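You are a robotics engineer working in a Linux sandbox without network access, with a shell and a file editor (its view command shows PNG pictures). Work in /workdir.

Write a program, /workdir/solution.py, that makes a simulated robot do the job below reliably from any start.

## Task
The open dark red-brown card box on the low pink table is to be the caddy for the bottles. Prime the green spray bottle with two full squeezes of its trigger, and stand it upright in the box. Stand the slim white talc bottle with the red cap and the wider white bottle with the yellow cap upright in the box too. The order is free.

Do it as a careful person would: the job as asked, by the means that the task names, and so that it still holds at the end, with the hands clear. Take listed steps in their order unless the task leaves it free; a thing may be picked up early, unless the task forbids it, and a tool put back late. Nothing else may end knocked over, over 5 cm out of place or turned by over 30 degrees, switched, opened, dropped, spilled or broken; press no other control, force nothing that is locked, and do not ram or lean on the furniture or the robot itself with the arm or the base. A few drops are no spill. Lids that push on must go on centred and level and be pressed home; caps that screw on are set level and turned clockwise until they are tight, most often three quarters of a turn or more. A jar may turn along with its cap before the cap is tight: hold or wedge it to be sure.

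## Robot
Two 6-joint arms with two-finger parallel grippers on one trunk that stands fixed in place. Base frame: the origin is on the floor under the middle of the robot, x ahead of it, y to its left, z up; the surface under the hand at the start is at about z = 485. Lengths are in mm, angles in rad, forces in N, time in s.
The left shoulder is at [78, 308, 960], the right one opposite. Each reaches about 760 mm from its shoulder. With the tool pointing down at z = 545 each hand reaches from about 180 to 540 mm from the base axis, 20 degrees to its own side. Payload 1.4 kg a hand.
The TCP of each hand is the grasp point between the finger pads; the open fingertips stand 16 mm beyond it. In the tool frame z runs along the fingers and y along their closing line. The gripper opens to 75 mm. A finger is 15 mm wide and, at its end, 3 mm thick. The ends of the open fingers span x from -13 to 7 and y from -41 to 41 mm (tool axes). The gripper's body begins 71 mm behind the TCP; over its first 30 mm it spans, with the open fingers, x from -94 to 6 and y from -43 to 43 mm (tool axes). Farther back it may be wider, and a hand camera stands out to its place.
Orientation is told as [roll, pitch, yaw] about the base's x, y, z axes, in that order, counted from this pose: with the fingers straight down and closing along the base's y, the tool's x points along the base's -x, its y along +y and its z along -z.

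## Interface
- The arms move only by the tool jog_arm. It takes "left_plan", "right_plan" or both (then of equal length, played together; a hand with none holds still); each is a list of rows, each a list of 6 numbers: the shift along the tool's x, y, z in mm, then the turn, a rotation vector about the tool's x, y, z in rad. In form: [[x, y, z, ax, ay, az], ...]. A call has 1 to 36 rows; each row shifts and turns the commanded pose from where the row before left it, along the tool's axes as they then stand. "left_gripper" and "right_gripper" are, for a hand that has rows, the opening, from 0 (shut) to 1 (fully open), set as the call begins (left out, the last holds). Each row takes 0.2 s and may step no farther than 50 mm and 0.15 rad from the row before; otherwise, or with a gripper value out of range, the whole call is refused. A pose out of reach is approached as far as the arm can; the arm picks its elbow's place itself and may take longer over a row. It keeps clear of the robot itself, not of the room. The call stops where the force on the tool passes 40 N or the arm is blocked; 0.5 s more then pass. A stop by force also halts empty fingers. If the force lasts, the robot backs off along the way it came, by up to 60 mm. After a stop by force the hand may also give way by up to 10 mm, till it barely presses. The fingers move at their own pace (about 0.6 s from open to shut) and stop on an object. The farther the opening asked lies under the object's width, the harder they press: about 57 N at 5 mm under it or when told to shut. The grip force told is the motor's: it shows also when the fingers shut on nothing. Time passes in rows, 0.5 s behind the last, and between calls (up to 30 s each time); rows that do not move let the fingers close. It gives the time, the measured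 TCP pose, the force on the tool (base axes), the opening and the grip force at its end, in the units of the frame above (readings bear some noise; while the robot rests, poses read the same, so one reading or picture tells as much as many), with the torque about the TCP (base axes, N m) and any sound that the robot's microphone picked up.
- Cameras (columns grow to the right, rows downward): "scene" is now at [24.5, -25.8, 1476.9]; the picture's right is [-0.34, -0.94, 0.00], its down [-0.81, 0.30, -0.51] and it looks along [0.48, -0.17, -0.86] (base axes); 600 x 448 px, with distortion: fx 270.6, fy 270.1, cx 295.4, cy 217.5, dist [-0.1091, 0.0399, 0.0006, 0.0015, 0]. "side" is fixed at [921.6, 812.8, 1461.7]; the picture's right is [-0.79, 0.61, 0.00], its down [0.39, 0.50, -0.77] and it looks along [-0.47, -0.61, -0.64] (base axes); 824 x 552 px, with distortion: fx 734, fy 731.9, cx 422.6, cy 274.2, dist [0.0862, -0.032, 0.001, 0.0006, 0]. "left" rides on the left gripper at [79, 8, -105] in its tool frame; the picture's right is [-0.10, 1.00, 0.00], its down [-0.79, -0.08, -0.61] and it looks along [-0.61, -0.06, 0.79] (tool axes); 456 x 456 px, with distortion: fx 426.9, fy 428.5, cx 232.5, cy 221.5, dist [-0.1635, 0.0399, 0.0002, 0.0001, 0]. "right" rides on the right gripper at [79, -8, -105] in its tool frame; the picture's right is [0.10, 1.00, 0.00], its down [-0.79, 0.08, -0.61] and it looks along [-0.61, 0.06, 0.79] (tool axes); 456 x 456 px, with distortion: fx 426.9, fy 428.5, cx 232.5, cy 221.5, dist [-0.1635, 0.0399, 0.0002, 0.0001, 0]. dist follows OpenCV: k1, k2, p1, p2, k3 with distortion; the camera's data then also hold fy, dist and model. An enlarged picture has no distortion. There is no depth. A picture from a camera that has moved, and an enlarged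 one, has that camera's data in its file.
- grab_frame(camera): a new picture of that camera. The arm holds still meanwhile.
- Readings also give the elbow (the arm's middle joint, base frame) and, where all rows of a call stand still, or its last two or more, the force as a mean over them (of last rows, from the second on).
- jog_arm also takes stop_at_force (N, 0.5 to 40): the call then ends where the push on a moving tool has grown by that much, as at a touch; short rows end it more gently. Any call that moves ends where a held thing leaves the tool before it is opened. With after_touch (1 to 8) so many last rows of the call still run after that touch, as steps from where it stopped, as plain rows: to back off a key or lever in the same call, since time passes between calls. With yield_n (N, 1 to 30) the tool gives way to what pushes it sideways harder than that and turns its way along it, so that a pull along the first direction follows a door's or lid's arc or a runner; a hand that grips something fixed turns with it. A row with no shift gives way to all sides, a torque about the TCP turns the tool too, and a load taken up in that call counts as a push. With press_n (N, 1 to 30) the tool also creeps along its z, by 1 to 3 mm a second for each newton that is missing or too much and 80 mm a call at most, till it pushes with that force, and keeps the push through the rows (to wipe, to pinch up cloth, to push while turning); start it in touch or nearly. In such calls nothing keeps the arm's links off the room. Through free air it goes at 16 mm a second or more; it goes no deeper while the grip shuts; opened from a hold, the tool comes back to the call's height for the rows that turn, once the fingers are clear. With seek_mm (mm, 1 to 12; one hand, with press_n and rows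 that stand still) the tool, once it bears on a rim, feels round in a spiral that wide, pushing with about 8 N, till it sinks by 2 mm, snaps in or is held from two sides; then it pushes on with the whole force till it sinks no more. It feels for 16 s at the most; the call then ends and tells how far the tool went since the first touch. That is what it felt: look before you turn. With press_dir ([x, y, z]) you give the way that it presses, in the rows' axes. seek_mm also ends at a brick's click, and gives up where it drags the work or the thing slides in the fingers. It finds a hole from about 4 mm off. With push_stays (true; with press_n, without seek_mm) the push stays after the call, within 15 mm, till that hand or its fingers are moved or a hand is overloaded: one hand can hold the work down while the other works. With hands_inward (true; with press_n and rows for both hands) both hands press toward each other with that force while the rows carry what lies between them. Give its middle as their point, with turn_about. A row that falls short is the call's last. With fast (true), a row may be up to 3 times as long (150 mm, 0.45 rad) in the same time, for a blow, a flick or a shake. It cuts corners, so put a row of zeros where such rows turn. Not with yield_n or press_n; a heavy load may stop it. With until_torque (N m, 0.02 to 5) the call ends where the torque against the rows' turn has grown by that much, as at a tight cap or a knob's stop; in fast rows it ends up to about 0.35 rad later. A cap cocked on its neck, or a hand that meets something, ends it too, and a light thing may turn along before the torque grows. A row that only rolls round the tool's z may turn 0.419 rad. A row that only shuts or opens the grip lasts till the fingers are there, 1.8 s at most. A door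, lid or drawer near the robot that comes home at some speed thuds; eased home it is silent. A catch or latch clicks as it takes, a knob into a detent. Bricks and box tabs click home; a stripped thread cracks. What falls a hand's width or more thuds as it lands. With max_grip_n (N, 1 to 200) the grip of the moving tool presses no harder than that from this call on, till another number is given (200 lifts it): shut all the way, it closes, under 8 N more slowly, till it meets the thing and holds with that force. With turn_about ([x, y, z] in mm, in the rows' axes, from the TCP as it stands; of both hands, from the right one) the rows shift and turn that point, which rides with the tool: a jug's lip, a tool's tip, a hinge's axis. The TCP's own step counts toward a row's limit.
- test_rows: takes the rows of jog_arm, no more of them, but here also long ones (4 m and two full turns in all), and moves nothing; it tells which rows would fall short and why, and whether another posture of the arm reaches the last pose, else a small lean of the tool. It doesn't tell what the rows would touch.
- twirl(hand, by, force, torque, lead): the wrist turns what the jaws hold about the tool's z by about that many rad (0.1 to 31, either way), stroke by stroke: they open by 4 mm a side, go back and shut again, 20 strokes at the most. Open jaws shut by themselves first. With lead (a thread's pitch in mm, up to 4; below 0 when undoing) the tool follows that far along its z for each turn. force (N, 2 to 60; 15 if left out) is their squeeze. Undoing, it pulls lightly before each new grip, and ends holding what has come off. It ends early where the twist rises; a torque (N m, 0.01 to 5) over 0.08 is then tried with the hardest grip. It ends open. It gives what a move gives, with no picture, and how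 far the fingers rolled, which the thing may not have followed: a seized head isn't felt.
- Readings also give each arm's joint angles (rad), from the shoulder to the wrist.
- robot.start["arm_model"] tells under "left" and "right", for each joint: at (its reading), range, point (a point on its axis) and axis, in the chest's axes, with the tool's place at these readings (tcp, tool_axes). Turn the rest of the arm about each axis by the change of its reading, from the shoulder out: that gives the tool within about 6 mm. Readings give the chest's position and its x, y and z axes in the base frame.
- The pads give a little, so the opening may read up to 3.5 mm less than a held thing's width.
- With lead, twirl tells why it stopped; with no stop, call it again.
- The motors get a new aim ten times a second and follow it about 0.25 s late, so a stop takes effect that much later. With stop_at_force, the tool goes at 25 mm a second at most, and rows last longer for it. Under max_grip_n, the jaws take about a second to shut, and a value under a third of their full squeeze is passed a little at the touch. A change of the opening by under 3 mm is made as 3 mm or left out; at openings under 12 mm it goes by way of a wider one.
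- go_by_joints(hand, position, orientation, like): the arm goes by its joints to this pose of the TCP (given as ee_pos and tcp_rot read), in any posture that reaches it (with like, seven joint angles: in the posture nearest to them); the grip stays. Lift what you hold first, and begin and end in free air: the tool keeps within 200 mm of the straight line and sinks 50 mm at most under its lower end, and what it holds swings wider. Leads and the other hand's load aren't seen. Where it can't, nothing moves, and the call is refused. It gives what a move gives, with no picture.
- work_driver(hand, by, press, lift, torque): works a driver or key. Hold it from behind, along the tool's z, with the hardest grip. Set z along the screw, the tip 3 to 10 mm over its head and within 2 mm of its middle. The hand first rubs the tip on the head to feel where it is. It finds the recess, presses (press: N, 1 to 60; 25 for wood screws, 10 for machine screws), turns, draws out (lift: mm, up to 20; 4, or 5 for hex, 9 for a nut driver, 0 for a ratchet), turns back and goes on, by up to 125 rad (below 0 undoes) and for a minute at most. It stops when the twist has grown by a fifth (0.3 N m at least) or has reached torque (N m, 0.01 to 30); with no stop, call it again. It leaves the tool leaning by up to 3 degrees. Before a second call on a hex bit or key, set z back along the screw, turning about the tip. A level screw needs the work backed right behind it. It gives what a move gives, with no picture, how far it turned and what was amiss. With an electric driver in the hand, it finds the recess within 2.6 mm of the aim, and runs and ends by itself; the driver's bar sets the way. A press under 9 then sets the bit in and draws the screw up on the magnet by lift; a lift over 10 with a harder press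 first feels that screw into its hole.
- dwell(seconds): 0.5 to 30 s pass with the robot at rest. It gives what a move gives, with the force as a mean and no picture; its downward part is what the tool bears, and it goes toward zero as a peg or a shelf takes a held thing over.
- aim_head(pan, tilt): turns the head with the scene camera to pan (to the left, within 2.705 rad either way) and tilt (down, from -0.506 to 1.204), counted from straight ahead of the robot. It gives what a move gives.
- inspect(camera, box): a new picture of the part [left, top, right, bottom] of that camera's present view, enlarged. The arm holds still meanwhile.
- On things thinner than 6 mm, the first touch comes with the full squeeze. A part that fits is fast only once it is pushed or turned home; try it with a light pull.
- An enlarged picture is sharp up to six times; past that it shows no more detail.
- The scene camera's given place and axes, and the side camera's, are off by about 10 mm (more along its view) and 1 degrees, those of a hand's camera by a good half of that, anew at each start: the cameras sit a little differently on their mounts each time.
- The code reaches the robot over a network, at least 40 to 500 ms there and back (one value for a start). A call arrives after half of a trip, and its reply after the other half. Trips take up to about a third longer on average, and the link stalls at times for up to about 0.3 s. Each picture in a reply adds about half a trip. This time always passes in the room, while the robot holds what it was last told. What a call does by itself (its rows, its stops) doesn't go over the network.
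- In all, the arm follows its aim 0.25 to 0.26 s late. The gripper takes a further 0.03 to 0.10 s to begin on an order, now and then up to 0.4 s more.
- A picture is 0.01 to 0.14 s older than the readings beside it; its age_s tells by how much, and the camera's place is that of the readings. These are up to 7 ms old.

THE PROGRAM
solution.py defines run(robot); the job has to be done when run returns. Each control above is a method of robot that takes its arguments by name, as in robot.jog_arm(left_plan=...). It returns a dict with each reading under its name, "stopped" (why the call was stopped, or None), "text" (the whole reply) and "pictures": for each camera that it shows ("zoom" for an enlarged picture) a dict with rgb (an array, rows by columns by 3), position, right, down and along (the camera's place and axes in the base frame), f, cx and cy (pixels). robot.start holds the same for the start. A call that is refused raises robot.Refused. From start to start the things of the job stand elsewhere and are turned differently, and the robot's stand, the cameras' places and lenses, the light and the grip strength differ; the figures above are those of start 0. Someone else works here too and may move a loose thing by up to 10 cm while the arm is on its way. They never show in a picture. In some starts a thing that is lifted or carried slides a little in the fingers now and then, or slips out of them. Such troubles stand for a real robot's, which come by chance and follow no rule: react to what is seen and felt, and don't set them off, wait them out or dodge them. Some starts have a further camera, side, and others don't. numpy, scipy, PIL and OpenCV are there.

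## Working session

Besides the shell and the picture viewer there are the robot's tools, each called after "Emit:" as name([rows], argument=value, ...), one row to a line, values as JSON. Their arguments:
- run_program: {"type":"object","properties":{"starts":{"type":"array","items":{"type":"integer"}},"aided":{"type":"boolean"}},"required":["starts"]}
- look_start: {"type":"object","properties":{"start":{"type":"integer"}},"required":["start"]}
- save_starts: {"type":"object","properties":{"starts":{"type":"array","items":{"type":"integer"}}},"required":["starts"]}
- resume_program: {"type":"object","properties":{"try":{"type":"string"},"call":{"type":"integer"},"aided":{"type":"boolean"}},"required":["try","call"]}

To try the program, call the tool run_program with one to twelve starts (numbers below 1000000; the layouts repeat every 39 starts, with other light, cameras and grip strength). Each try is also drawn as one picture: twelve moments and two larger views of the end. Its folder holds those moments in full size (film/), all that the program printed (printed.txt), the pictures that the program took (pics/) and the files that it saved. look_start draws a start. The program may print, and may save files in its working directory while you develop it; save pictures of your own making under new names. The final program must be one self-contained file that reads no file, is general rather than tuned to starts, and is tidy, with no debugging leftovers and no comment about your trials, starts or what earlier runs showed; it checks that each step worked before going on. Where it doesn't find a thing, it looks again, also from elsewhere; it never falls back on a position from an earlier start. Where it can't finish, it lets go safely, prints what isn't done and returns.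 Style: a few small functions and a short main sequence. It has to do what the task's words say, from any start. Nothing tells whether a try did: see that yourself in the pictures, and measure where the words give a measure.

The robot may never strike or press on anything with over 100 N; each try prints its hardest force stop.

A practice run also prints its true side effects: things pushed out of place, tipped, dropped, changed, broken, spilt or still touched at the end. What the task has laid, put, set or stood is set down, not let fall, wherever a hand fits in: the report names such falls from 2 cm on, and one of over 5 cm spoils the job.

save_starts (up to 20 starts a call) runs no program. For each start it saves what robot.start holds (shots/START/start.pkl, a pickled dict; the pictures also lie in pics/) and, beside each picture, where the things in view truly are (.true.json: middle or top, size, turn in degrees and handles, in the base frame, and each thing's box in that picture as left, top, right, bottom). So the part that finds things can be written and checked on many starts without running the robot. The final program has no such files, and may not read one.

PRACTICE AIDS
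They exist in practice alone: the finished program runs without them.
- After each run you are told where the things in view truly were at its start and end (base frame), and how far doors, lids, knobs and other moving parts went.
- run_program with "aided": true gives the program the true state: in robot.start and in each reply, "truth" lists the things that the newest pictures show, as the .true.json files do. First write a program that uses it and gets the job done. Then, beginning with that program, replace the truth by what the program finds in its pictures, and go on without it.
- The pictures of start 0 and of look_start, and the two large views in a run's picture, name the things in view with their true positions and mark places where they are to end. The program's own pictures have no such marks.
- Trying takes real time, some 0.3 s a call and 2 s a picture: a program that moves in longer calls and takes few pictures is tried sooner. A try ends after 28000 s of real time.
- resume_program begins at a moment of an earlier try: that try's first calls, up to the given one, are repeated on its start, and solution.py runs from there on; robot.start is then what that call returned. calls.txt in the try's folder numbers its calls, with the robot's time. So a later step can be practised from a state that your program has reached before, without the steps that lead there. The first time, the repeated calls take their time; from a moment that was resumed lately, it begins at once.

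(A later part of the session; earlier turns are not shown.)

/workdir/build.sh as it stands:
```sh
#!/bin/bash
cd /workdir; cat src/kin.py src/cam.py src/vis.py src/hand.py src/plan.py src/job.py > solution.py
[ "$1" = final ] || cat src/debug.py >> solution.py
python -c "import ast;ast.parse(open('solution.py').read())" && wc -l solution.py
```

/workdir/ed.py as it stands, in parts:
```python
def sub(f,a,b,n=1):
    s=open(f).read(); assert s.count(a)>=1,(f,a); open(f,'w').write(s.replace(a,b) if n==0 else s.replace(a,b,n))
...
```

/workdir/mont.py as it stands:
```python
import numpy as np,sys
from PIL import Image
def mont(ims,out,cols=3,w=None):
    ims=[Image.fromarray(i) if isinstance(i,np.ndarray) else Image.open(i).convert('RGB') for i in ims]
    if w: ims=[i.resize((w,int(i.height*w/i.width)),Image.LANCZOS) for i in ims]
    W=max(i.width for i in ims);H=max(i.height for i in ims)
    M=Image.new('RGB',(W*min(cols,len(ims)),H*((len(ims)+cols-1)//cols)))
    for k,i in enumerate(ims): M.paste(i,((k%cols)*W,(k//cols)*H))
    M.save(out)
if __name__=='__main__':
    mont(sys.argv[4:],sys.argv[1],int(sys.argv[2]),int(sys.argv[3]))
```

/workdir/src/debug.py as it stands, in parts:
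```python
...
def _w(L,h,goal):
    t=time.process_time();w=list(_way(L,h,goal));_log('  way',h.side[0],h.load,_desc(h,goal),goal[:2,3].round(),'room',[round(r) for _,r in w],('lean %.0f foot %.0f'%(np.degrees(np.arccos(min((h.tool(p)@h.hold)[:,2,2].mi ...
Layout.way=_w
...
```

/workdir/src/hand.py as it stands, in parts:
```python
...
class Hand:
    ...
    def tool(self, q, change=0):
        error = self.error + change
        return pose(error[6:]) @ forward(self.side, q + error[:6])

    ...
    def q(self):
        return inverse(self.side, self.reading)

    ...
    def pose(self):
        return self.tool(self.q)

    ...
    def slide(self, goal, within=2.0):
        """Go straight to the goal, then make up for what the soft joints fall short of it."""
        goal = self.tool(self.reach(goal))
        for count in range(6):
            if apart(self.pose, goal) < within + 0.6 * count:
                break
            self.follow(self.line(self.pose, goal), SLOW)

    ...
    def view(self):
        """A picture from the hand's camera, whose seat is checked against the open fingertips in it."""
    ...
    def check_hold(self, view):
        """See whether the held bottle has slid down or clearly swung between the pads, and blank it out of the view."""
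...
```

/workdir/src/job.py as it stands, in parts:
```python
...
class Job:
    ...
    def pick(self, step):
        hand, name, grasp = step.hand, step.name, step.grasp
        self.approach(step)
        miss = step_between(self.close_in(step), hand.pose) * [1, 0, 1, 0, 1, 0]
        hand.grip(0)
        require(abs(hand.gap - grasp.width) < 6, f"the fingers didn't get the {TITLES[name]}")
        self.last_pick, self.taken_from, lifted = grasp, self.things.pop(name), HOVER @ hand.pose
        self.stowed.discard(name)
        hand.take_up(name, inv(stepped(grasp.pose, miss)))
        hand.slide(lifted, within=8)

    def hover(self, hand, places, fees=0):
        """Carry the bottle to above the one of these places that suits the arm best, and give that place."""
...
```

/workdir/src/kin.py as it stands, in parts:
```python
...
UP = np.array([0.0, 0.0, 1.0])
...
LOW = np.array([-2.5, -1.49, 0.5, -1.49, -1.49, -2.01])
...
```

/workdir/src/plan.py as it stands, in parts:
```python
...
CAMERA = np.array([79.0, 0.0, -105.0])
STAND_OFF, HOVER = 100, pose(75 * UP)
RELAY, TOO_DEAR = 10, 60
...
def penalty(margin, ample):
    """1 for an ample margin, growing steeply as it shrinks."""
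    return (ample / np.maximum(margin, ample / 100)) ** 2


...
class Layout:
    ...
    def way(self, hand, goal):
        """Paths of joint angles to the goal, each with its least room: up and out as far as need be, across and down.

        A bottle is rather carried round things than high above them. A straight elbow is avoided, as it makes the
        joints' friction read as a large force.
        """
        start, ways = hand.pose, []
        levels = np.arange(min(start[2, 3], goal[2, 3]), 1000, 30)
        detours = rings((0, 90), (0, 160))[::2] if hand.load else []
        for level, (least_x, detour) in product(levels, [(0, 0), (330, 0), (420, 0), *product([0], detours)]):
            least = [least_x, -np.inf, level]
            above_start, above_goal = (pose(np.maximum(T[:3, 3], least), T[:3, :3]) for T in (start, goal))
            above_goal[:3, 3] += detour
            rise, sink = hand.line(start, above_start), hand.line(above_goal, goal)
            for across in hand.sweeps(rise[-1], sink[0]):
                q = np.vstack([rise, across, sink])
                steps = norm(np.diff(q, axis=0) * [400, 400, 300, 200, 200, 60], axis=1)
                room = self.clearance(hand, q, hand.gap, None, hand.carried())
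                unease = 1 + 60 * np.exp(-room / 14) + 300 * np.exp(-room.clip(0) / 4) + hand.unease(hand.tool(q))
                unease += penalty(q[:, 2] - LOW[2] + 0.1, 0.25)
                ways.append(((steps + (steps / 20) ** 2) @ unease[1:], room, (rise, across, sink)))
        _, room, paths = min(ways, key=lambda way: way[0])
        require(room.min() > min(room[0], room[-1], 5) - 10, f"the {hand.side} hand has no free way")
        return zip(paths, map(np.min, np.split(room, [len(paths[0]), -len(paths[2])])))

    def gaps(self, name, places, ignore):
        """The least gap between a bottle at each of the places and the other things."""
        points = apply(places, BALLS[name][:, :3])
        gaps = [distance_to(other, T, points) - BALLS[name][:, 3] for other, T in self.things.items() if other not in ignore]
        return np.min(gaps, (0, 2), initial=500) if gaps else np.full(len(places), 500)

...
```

```bash
cd /workdir; f=$(grep -l 'thud, thud' runs/032_start*/log.txt); echo $f; grep -B12 -A2 'thud, thud' $f | cut -c1-220; d=$(dirname $f); sed -n '232,243p' $d/calls.txt; grep -E '^23[6-9]|^24[01]' $d/lead.txt | cut -c1-200; cat > solution.py <<'E'
def run(robot):
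    print(robot.start.get("t"), robot.start.get("right_ee_pos"), robot.start.get("right_tcp_rot"), robot.start.get("right_finger_gap"))
    robot.grab_frame(camera="right")
E
```

```text
runs/032_start140/log.txt
 218   352 STEP 1s stow spray r t15 h-39 z209 askew 0
 218   352   way r None r t-10 h108 z272 [ 563. -326.] room [88, 61, 54] lean 0 0.1s
 221   361  sight 50 r box  q 0.75 m 0.6 s 0.4 [-7.1  0.5 -0.7] [ 0.1  0.9 -0.8] E [ 0.1 -0.6 -0.3 -0.2 -1.7  0.1] [14.8 -3.2 -2.6] err [24.2 -9.3] yaw -0
 221   361   way r None r t-0 h7 z325 [414. -28.] room [59, 53, 84] lean 0 0.1s
 223   365  sight 51 r spray  q 0.52 m 0.8 s 0.7 [ 2.6  1.1 -1. ] [ 0.1 -0.8 -1.5] E [ 0.2 -0.6 -0.3  0.2 -1.4 -0.4] [16.1 -4.6 -1.6] err [20.6 -1.2] yaw -0
 223   365   way r None r t15 h-47 z290 [370.  17.] room [82, 77, 40] lean 0 0.1s
 227   370  sight 52 r spray  q 0.40 m 1.6 s 1.4 [ 1.1 -0.2  5.3] [ 0.1 -0.1  1.5] E [ 0.1 -0.6 -0.2  0.4 -1.3  0. ] [16.3 -2.6 -5.2] err [20.5 -1.5] yaw 0
 231   374  sight 53 r spray  q 0.47 m 1.7 s 0.9 [-0.6 -1.3  3.8] [ 0.5 -0.6 -0.6] E [ 0.2 -0.3 -0.3  0.5 -1.3 -0.1] [17.9 -1.  -6.4] err [20.1 -2.1] yaw 0
 233   377  at [-1.6  0.4 -0.8]
 236   379  grip 23.8 57.1 trig -0.0
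 239   384   way r spray r t15 h26 z289 [ 570. -306.] room [72, 56, 18] lean 2 0.1s
 241   388 STOPPED stopped in row 6 (right hand): the held thing left the tool; the commanded pose is now the [('left', [312.7, 434.9, 922.5], 74.8), ('right', [495.1, -61.5, 912.0], 0.0)] ['heard: thud']
 242   390 TEXT ['heard: thud, thud']
 242   390 TROUBLE the right arm was stopped: stopped in row 6 (right hand): the held thing left the tool; the commanded pose is now the measured one
 244   392  grip 0.0 41.3 trig -0.0
232 376.1 s jog_arm
233 376.9 s jog_arm
234 376.9 s grab_frame
235 379.3 s jog_arm
236 379.4 s grab_frame
237 380.6 s jog_arm
238 383.1 s jog_arm
239 384.1 s jog_arm
240 386.0 s jog_arm
241 388.0 s jog_arm
242 390.1 s dwell
243 392.0 s jog_arm
238 r 14 q [0.69, 1.0, 1.2, 0.76, -0.15, 0.7] lead [1, -43, -45, 14, 0, 1] miss [ 5.8 -2.8  7.3]
239 r 14 q [0.69, 0.99, 1.16, 0.79, -0.15, 0.7] lead [1, -46, -34, 4, -1, -2] miss [-1.1  0.8 -1.2]
240 r 40 q [0.69, 0.9, 0.88, 1.18, -0.15, 0.69] lead [2, -29, -70, 21, -1, 0] miss [ 2.4 -2.5  3. ]
```

Emit:
resume_program(try="032_start140", call=239, aided=true)

```text
start 140: the program ran to its end; ended at 384 s after 1 calls; force stops 0; side effects: spray is still touched; picture: runs/041_start140/film.png
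truly, at the start (base frame, mm): water spray bottle trigger middle [405.0, 165.0, 665.0], turned to -0.0 degrees (shut 0.0, open 20.0); water spray bottle middle [428.0, 144.0, 597.0], turned -43.0 degrees; gift case top [529.0, -280.0, 489.0], turned -87.0 degrees; talc bottle middle [301.0, -125.0, 538.0], turned 140.0 degrees; micellar water bottle middle [309.0, -12.0, 551.0], turned -141.0 degrees; white silk posy middle [263.0, -337.0, 597.0], turned 45.0 degrees; lid middle [309.0, -12.0, 612.0], turned -141.0 degrees; talc bottle cap middle [301.0, -125.0, 585.0], turned 140.0 degrees; small vase middle [267.0, -341.0, 533.0], turned 45.0 degrees; keepsake box middle [529.0, -280.0, 510.0], turned -87.0 degrees; vacuum flask middle [75.0, -290.0, 596.0], turned 45.0 degrees; bubble tissue box middle [109.0, -511.0, 533.0], turned 42.0 degrees
truly, at the end (base frame, mm): water spray bottle trigger middle [400.0, 16.0, 740.0], turned to -0.0 degrees (shut 0.0, open 20.0); water spray bottle middle [431.0, 16.0, 672.0], turned -1.0 degrees; gift case top [529.0, -280.0, 489.0], turned -87.0 degrees; talc bottle middle [480.0, -326.0, 542.0], turned -66.0 degrees; micellar water bottle middle [486.0, -250.0, 555.0], turned 159.0 degrees; lid middle [486.0, -250.0, 616.0], turned 159.0 degrees; talc bottle cap middle [480.0, -326.0, 589.0], turned -66.0 degrees; white silk posy middle [263.0, -337.0, 597.0], turned 45.0 degrees; keepsake box middle [529.0, -280.0, 510.0], turned -87.0 degrees
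truly, parts that move: water spray bottle trigger turns from 0 (shut) to 20 (open) degrees: -0 at the start, -0 to 20 on the way, -0 at the end
384.1 [435.7, 17.5, 773.8] [0.014, -0.243, -0.019] 23.8
```

Emit:
resume_program(try="032_start140", call=236, aided=true)

```text
start 140: the program ran to its end; ended at 380 s after 1 calls; force stops 0; side effects: spray is still touched; picture: runs/042_start140/film.png
truly, at the start (base frame, mm): water spray bottle trigger middle [405.0, 165.0, 665.0], turned to -0.0 degrees (shut 0.0, open 20.0); water spray bottle middle [428.0, 144.0, 597.0], turned -43.0 degrees; gift case top [529.0, -280.0, 489.0], turned -87.0 degrees; talc bottle middle [301.0, -125.0, 538.0], turned 140.0 degrees; micellar water bottle middle [309.0, -12.0, 551.0], turned -141.0 degrees; white silk posy middle [263.0, -337.0, 597.0], turned 45.0 degrees; lid middle [309.0, -12.0, 612.0], turned -141.0 degrees; talc bottle cap middle [301.0, -125.0, 585.0], turned 140.0 degrees; small vase middle [267.0, -341.0, 533.0], turned 45.0 degrees; keepsake box middle [529.0, -280.0, 510.0], turned -87.0 degrees; vacuum flask middle [75.0, -290.0, 596.0], turned 45.0 degrees; bubble tissue box middle [109.0, -511.0, 533.0], turned 42.0 degrees
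truly, at the end (base frame, mm): water spray bottle trigger middle [400.0, 16.0, 665.0], turned to -0.0 degrees (shut 0.0, open 20.0); water spray bottle middle [430.0, 15.0, 597.0], turned 0.0 degrees; gift case top [529.0, -280.0, 489.0], turned -87.0 degrees; talc bottle middle [480.0, -326.0, 542.0], turned -66.0 degrees; micellar water bottle middle [486.0, -250.0, 555.0], turned 159.0 degrees; lid middle [486.0, -250.0, 616.0], turned 159.0 degrees; talc bottle cap middle [480.0, -326.0, 589.0], turned -66.0 degrees; keepsake box middle [529.0, -280.0, 510.0], turned -87.0 degrees; white silk posy middle [263.0, -337.0, 597.0], turned 45.0 degrees; small vase middle [267.0, -341.0, 533.0], turned 45.0 degrees
truly, parts that move: water spray bottle trigger turns from 0 (shut) to 20 (open) degrees: -0 at the start, -0 to 20 on the way, -0 at the end
379.4 [434.5, 16.6, 697.2] [0.014, -0.242, -0.019] 23.8
```

Emit:
resume_program(try="036_start460", call=43, aided=true)

```text
start 460: the program ran to its end; ended at 117 s after 1 calls; force stops 0; side effects: talc bottle/cap is still touched; picture: runs/043_start460/film.png
truly, at the start (base frame, mm): water spray bottle trigger middle [622.0, 71.0, 665.0], turned to -0.0 degrees (shut 0.0, open 20.0); water spray bottle middle [624.0, 102.0, 597.0], turned 86.0 degrees; gift case top [626.0, -185.0, 489.0], turned -100.0 degrees; talc bottle middle [245.0, -134.0, 538.0], turned 58.0 degrees; micellar water bottle middle [341.0, 41.0, 551.0], turned 82.0 degrees; white silk posy middle [392.0, -251.0, 597.0], turned 45.0 degrees; flask cap middle [204.0, -204.0, 703.0], turned 45.0 degrees; lid middle [341.0, 41.0, 612.0], turned 82.0 degrees; talc bottle cap middle [245.0, -134.0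, 585.0], turned 58.0 degrees; vacuum flask middle [204.0, -204.0, 596.0], turned 45.0 degrees; small vase middle [396.0, -255.0, 533.0], turned 45.0 degrees; bubble tissue box middle [237.0, -424.0, 533.0], turned 42.0 degrees; keepsake box middle [626.0, -185.0, 510.0], turned -100.0 degrees
truly, at the end (base frame, mm): water spray bottle trigger middle [622.0, 71.0, 665.0], turned to -0.0 degrees (shut 0.0, open 20.0); water spray bottle middle [624.0, 102.0, 597.0], turned 86.0 degrees; gift case top [626.0, -185.0, 489.0], turned -100.0 degrees; talc bottle middle [448.0, -102.0, 573.0], turned 148.0 degrees; micellar water bottle middle [341.0, 41.0, 551.0], turned 82.0 degrees; talc bottle cap middle [448.0, -108.0, 620.0], turned 148.0 degrees; white silk posy middle [392.0, -251.0, 597.0], turned 45.0 degrees; small vase middle [396.0, -255.0, 533.0], turned 45.0 degrees; lid middle [341.0, 41.0, 612.0], turned 82.0 degrees; keepsake box middle [626.0, -185.0, 510.0], turned -100.0 degrees; vacuum flask middle [204.0, -204.0, 596.0], turned 45.0 degrees; flask cap middle [204.0, -204.0, 703.0], turned 45.0 degrees; bubble tissue box middle [237.0, -424.0, 533.0], turned 42.0 degrees
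truly, parts that move: water spray bottle trigger turns from 0 (shut) to 20 (open) degrees: -0 at the start, -0 to -0 on the way, -0 at the end
117.1 [446.2, -114.8, 624.8] [-0.029, 0.368, 1.859] 28.8
```

Emit:
resume_program(try="036_start460", call=46, aided=true)

```text
start 460: the program ran to its end; ended at 125 s after 1 calls; force stops 0; side effects: talc bottle/cap is still touched; picture: runs/044_start460/film.png
truly, at the start (base frame, mm): water spray bottle trigger middle [622.0, 71.0, 665.0], turned to -0.0 degrees (shut 0.0, open 20.0); water spray bottle middle [624.0, 102.0, 597.0], turned 86.0 degrees; gift case top [626.0, -185.0, 489.0], turned -100.0 degrees; talc bottle middle [245.0, -134.0, 538.0], turned 58.0 degrees; micellar water bottle middle [341.0, 41.0, 551.0], turned 82.0 degrees; white silk posy middle [392.0, -251.0, 597.0], turned 45.0 degrees; flask cap middle [204.0, -204.0, 703.0], turned 45.0 degrees; lid middle [341.0, 41.0, 612.0], turned 82.0 degrees; talc bottle cap middle [245.0, -134.0, 585.0], turned 58.0 degrees; vacuum flask middle [204.0, -204.0, 596.0], turned 45.0 degrees; small vase middle [396.0, -255.0, 533.0], turned 45.0 degrees; bubble tissue box middle [237.0, -424.0, 533.0], turned 42.0 degrees; keepsake box middle [626.0, -185.0, 510.0], turned -100.0 degrees
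truly, at the end (base frame, mm): water spray bottle trigger middle [622.0, 71.0, 665.0], turned to -0.0 degrees (shut 0.0, open 20.0); water spray bottle middle [624.0, 102.0, 597.0], turned 86.0 degrees; gift case top [669.0, -200.0, 489.0], turned -92.0 degrees; talc bottle middle [577.0, -217.0, 590.0], turned 170.0 degrees; micellar water bottle middle [341.0, 41.0, 551.0], turned 82.0 degrees; talc bottle cap middle [576.0, -217.0, 636.0], turned 170.0 degrees; keepsake box middle [669.0, -200.0, 510.0], turned -92.0 degrees; white silk posy middle [392.0, -251.0, 597.0], turned 45.0 degrees; small vase middle [396.0, -255.0, 533.0], turned 45.0 degrees; lid middle [341.0, 41.0, 612.0], turned 82.0 degrees; vacuum flask middle [204.0, -204.0, 596.0], turned 45.0 degrees; flask cap middle [204.0, -204.0, 703.0], turned 45.0 degrees; bubble tissue box middle [237.0, -424.0, 533.0], turned 42.0 degrees
truly, parts that move: water spray bottle trigger turns from 0 (shut) to 20 (open) degrees: -0 at the start, -0 to -0 on the way, -0 at the end
124.6 [580.0, -225.8, 641.8] [-0.015, 0.495, 2.244] 28.8
```

Emit:
resume_program(try="036_start460", call=40, aided=true)

```text
start 460: the program ran to its end; ended at 103 s after 1 calls; force stops 0; side effects: talc bottle is still touched; picture: runs/045_start460/film.png
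truly, at the start (base frame, mm): water spray bottle trigger middle [622.0, 71.0, 665.0], turned to -0.0 degrees (shut 0.0, open 20.0); water spray bottle middle [624.0, 102.0, 597.0], turned 86.0 degrees; gift case top [626.0, -185.0, 489.0], turned -100.0 degrees; talc bottle middle [245.0, -134.0, 538.0], turned 58.0 degrees; micellar water bottle middle [341.0, 41.0, 551.0], turned 82.0 degrees; white silk posy middle [392.0, -251.0, 597.0], turned 45.0 degrees; flask cap middle [204.0, -204.0, 703.0], turned 45.0 degrees; lid middle [341.0, 41.0, 612.0], turned 82.0 degrees; talc bottle cap middle [245.0, -134.0, 585.0], turned 58.0 degrees; vacuum flask middle [204.0, -204.0, 596.0], turned 45.0 degrees; small vase middle [396.0, -255.0, 533.0], turned 45.0 degrees; bubble tissue box middle [237.0, -424.0, 533.0], turned 42.0 degrees; keepsake box middle [626.0, -185.0, 510.0], turned -100.0 degrees
truly, at the end (base frame, mm): water spray bottle trigger middle [622.0, 71.0, 665.0], turned to -0.0 degrees (shut 0.0, open 20.0); water spray bottle middle [624.0, 102.0, 597.0], turned 86.0 degrees; gift case top [626.0, -185.0, 489.0], turned -100.0 degrees; talc bottle middle [246.0, -135.0, 538.0], turned 58.0 degrees; micellar water bottle middle [341.0, 41.0, 551.0], turned 82.0 degrees; talc bottle cap middle [246.0, -135.0, 585.0], turned 58.0 degrees; vacuum flask middle [204.0, -204.0, 596.0], turned 45.0 degrees; flask cap middle [204.0, -204.0, 703.0], turned 45.0 degrees; small vase middle [396.0, -255.0, 533.0], turned 45.0 degrees; white silk posy middle [392.0, -251.0, 597.0], turned 45.0 degrees; lid middle [341.0, 41.0, 612.0], turned 82.0 degrees; bubble tissue box middle [237.0, -424.0, 533.0], turned 42.0 degrees; keepsake box middle [626.0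, -185.0, 510.0], turned -100.0 degrees
truly, parts that move: water spray bottle trigger turns from 0 (shut) to 20 (open) degrees: -0 at the start, -0 to -0 on the way, -0 at the end
102.6 [234.7, -135.4, 568.4] [0.007, 0.541, 0.314] 29.2
```

Emit:
resume_program(try="036_start460", call=42, aided=true)

```text
start 460: the program ran to its end; ended at 106 s after 1 calls; force stops 0; side effects: talc bottle is still touched; picture: runs/046_start460/film.png
truly, at the start (base frame, mm): water spray bottle trigger middle [622.0, 71.0, 665.0], turned to -0.0 degrees (shut 0.0, open 20.0); water spray bottle middle [624.0, 102.0, 597.0], turned 86.0 degrees; gift case top [626.0, -185.0, 489.0], turned -100.0 degrees; talc bottle middle [245.0, -134.0, 538.0], turned 58.0 degrees; micellar water bottle middle [341.0, 41.0, 551.0], turned 82.0 degrees; white silk posy middle [392.0, -251.0, 597.0], turned 45.0 degrees; flask cap middle [204.0, -204.0, 703.0], turned 45.0 degrees; lid middle [341.0, 41.0, 612.0], turned 82.0 degrees; talc bottle cap middle [245.0, -134.0, 585.0], turned 58.0 degrees; vacuum flask middle [204.0, -204.0, 596.0], turned 45.0 degrees; small vase middle [396.0, -255.0, 533.0], turned 45.0 degrees; bubble tissue box middle [237.0, -424.0, 533.0], turned 42.0 degrees; keepsake box middle [626.0, -185.0, 510.0], turned -100.0 degrees
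truly, at the end (base frame, mm): water spray bottle trigger middle [622.0, 71.0, 665.0], turned to -0.0 degrees (shut 0.0, open 20.0); water spray bottle middle [624.0, 102.0, 597.0], turned 86.0 degrees; gift case top [626.0, -185.0, 489.0], turned -100.0 degrees; talc bottle middle [246.0, -134.0, 612.0], turned 58.0 degrees; micellar water bottle middle [341.0, 41.0, 551.0], turned 82.0 degrees; talc bottle cap middle [246.0, -134.0, 659.0], turned 58.0 degrees; vacuum flask middle [204.0, -204.0, 596.0], turned 45.0 degrees; flask cap middle [204.0, -204.0, 703.0], turned 45.0 degrees; white silk posy middle [392.0, -251.0, 597.0], turned 45.0 degrees; lid middle [341.0, 41.0, 612.0], turned 82.0 degrees; small vase middle [396.0, -255.0, 533.0], turned 45.0 degrees; bubble tissue box middle [237.0, -424.0, 533.0], turned 42.0 degrees; keepsake box middle [626.0, -185.0, 510.0], turned -100.0 degrees
truly, parts that move: water spray bottle trigger turns from 0 (shut) to 20 (open) degrees: -0 at the start, -0 to -0 on the way, -0 at the end
106.2 [236.0, -134.1, 642.3] [0.011, 0.53, 0.319] 29.2
```

```bash
cd /workdir; cat runs/036_start447/printed.txt runs/036_start456/printed.txt | cut -c1-120; cat ed.py; cat brief.sh; ls runs/04[0-6]*/pics; grep -n "hold\|way . talc\|lower" runs/037_start460/log.txt | cut -c1-200
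```

```text
Trouble: the left arm was stopped: stopped in row 9 (left hand): the held thing left the tool; the commanded pose is now
Trouble: the left arm was stopped: stopped in row 8 (left hand): the held thing left the tool; the commanded pose is now
Trouble: the left arm was stopped: stopped in row 7 (left hand): the held thing left the tool; the commanded pose is now
Trouble: the left arm was stopped: stopped in row 7 (left hand): the held thing left the tool; the commanded pose is now
Trouble: the right arm was stopped: stopped in row 7 (right hand): the held thing left the tool; the commanded pose is n
def sub(f,a,b,n=1):
    s=open(f).read(); assert s.count(a)>=1,(f,a); open(f,'w').write(s.replace(a,b) if n==0 else s.replace(a,b,n))
K,C,V,H,P,J,D=('src/%s.py'%n for n in('kin','cam','vis','hand','plan','job','debug'))
#!/bin/bash
for d in runs/$1_*; do echo "== $d $(tail -1 $d/log.txt)"; grep -E "${2:-TROUBLE|STOPPED|TEXT|UNSEEN}" $d/log.txt | cut -c1-${3:-170} | head -${4:-14}; done
runs/040_start448/pics:
102_right.json
102_right.png

runs/041_start140/pics:
277_right.json
277_right.png

runs/042_start140/pics:
272_right.json
272_right.png
273_right.json
273_right.png

runs/043_start460/pics:
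057_right.json
057_right.png

runs/044_start460/pics:
062_right.json
062_right.png

runs/045_start460/pics:
052_right.json
052_right.png

runs/046_start460/pics:
056_right.json
056_right.png
25:  45   107   way r talc r t-30 h122 z167 [ 603. -219.] room [21, 21, 26] lean 5 foot 79 2.7s
26:  48   117  hold 12 talc q 0.85 m 0.2 [-0.1 -0.1  0.6] [ 0.1 -1.5  0.1] gap 28.8
28:  64   132  lower r t-29 h122 z91 71/3 60/2 50/2 42/-3 31/1 22/-2 17/4 13/3 8/1 7/1 2/6 -2/2 -2/6 -3/3 -> -3 xy [ 3.4 -1.3] gap 28.8
45:  96   209  hold 23 wide q 0.45 m 1.9 [-1.3  0.1 -2.1] [-0.4  2.1  0.5] gap 43.2
47: 111   224  lower r t49 h-37 z81 70/2 59/2 51/5 40/2 30/3 19/4 15/4 11/4 9/3 4/6 4/5 4/7 -> 4 xy [1.8 0.3] gap 43.2
62: 141   276  hold 33 spray q 0.55 m 1.2 [-2.1  0.2 -0.2] [-0.2 -3.9  0.4] gap 31.0
63: 154   289  lower l t67 h29 z145 70/-0 59/-0 49/-1 39/-2 28/-2 18/1 16/-0 12/3 7/-1 4/-2 3/-0 2/-0 -> 2 xy [ 2.3 -1.8] gap 31.0
94: 223   413  hold 53 spray q 0.54 m 1.6 [-10.    0.2  -7.3] [-0.3  1.4  0. ] gap 23.8
96: 238   427  lower r t49 h-40 z219 68/-4 64/-2 53/-2 43/-3 33/-4 21/-2 20/-6 18/-2 12/-1 4/-2 3/-0 1/-2 1/-1 -> 1 xy [2.4 0.3] gap 23.8
```

```bash
cd /workdir; python mont.py pics/z.png 4 420 runs/045_start460/pics/052_right.png runs/046_start460/pics/056_right.png runs/043_start460/pics/057_right.png runs/044_start460/pics/062_right.png; sed -n 18,30p runs/037_start460/log.txt | cut -c1-200; grep -E '^4[0-9] ' runs/037_start460/lead.txt
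```

```text
  29    81   way r None r t-30 h31 z213 [279. -86.] room [60, 86, 62]  0.2s
  34    91  sight 7 r talc  q 0.71 m 21.0 s 0.4 [-23.3   5.1 -17.3] [ 3.  -2.5 -1. ] E [ 0.2 -0.6  0.1 -1.  -2.8 -1.8] [10.   9.2  5.5] err [20.5  8.7]
  34    91   way r None r t-30 h49 z175 [260. -80.] room [61, 11, 11]  0.3s
  36    94  sight 8 r talc  q 0.80 m 2.6 s 0.2 [-1.4  3.8 -0.3] [ 1.7 -1.5 -0.7] E [ 0.1 -0.5  0.1 -0.3 -2.8 -2.5] [12.1 10.1  4.3] err [20.   9.2]
  39    98  sight 9 r talc  q 0.97 m 1.8 s 1.0 [-1.6 -0.1  4.4] [-0.3 -0.1  0.1] E [ 0.1 -0.4 -0.1 -0.2 -2.6 -2.4] [12.9  8.7  1.1] err [19.5  9.4]
  40   100  at [0.7 0.8 0.6] ease 3
  43   103  grip 29.2 55.8 trig -0.0
  45   107   way r talc r t-30 h122 z167 [ 603. -219.] room [21, 21, 26] lean 5 foot 79 2.7s
  48   117  hold 12 talc q 0.85 m 0.2 [-0.1 -0.1  0.6] [ 0.1 -1.5  0.1] gap 28.8
  48   117  sight 13 r box  q 0.91 m 4.9 s 0.3 [-11.7  -3.4   6.1] [-1.7 -0.2  0.8] E [ 0.  -0.4 -0.2 -0.1 -1.2 -1.4] [24.5  7.  -1.9] err [29.1  4. ] yaw 0
  64   132  lower r t-29 h122 z91 71/3 60/2 50/2 42/-3 31/1 22/-2 17/4 13/3 8/1 7/1 2/6 -2/2 -2/6 -3/3 -> -3 xy [ 3.4 -1.3] gap 28.8
  65   132  lean z 4 0 deg
  65   132 ABS talc r t-29 h122 z91 [ 1.3 -0.6]
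40 r 14 q [1.01, 1.43, 1.63, 0.52, -0.27, -0.56] lead [-3, 10, 3, -4, -5, -4] miss [0.7 0.8 0.6]
45 r 14 q [1.0, 1.17, 1.8, 0.6, -0.27, -0.56] lead [-1, -21, 14, 11, -2, 0] miss [-2.9 -2.2  1.7]
46 r 21 q [0.54, 1.36, 1.18, 0.53, -0.46, -1.7] lead [-8, 9, -6, -5, -12, -11] miss [-3.7  1.5 -3.1]
47 r 26 q [0.35, 1.37, 1.19, 0.4, -0.45, -1.93] lead [-7, 13, -23, 6, 2, -6] miss [-0.3  2.9  0.8]
49 r 14 q [0.36, 1.34, 1.24, 0.4, -0.44, -1.93] lead [1, -25, 11, -17, -2, -6] miss [-1.7  1.   4.3]
```

View /workdir/pics/z.png

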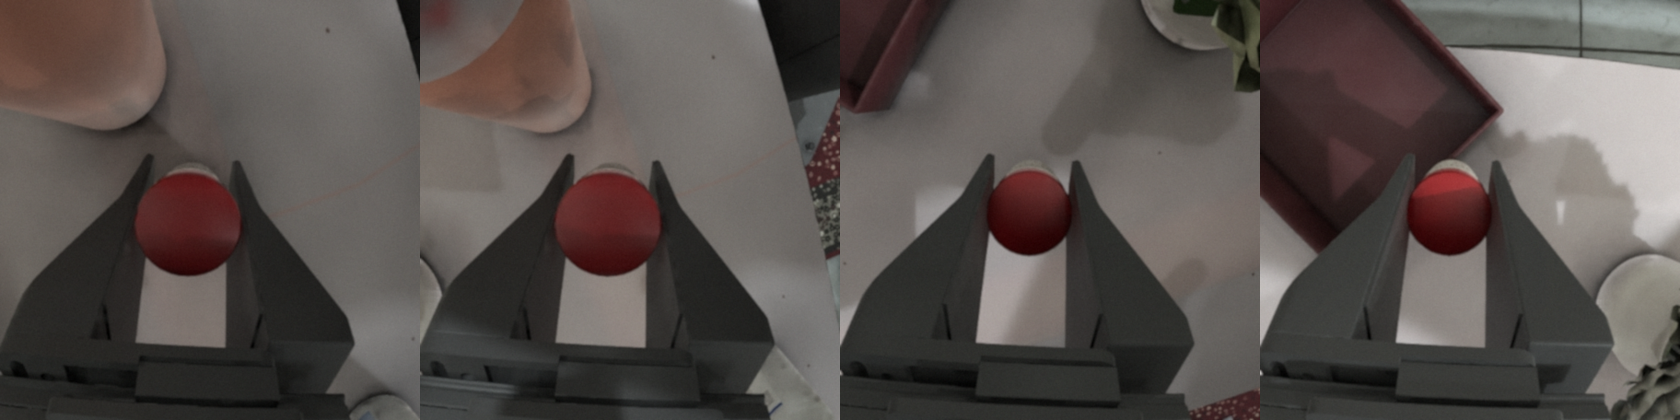

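```bash
cd /workdir; rm -rf old/src_036; cp -r src old/src_036; python - <<'E'
from ed import *
sub(P,'STAND_OFF, HOVER = 100, pose(75 * UP)','STAND_OFF, HOVER, SLID = 100, pose(75 * UP), pose(-30 * UP)')
sub(P,'''        A bottle is rather carried round things than high above them. A straight elbow is avoided, as it makes the
        joints' friction read as a large force.
''','''        A bottle is rather carried round things than high above them, yet so that it clears them if it slides in the
        fingers. A straight elbow is avoided, as it makes the joints' friction read as a large force.
''')
sub(P,'''                unease += penalty(q[:, 2] - LOW[2] + 0.1, 0.25)
''','''                unease += penalty(q[:, 2] - LOW[2] + 0.1, 0.25)
                if hand.load:
                    unease += 300 * np.exp(-self.gaps(hand.load, SLID @ hand.tool(q) @ hand.hold, []).clip(0) / 4)
''')
sub(J,'''        hand.slide(lifted, within=8)
''','''        hand.slide(lifted, within=8)
        hand.check_hold(hand.view())
''')
sub(D,'''+''','''+''')
sub(D,'''('lean %.0f foot %.0f'%(''','''('slid %.0f '%min(L.gaps(h.load,SLID@h.tool(p)@h.hold,[]).min() for p,_ in w)+'lean %.0f foot %.0f'%(''')
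E
./build.sh
```

```text
1405 solution.py
```

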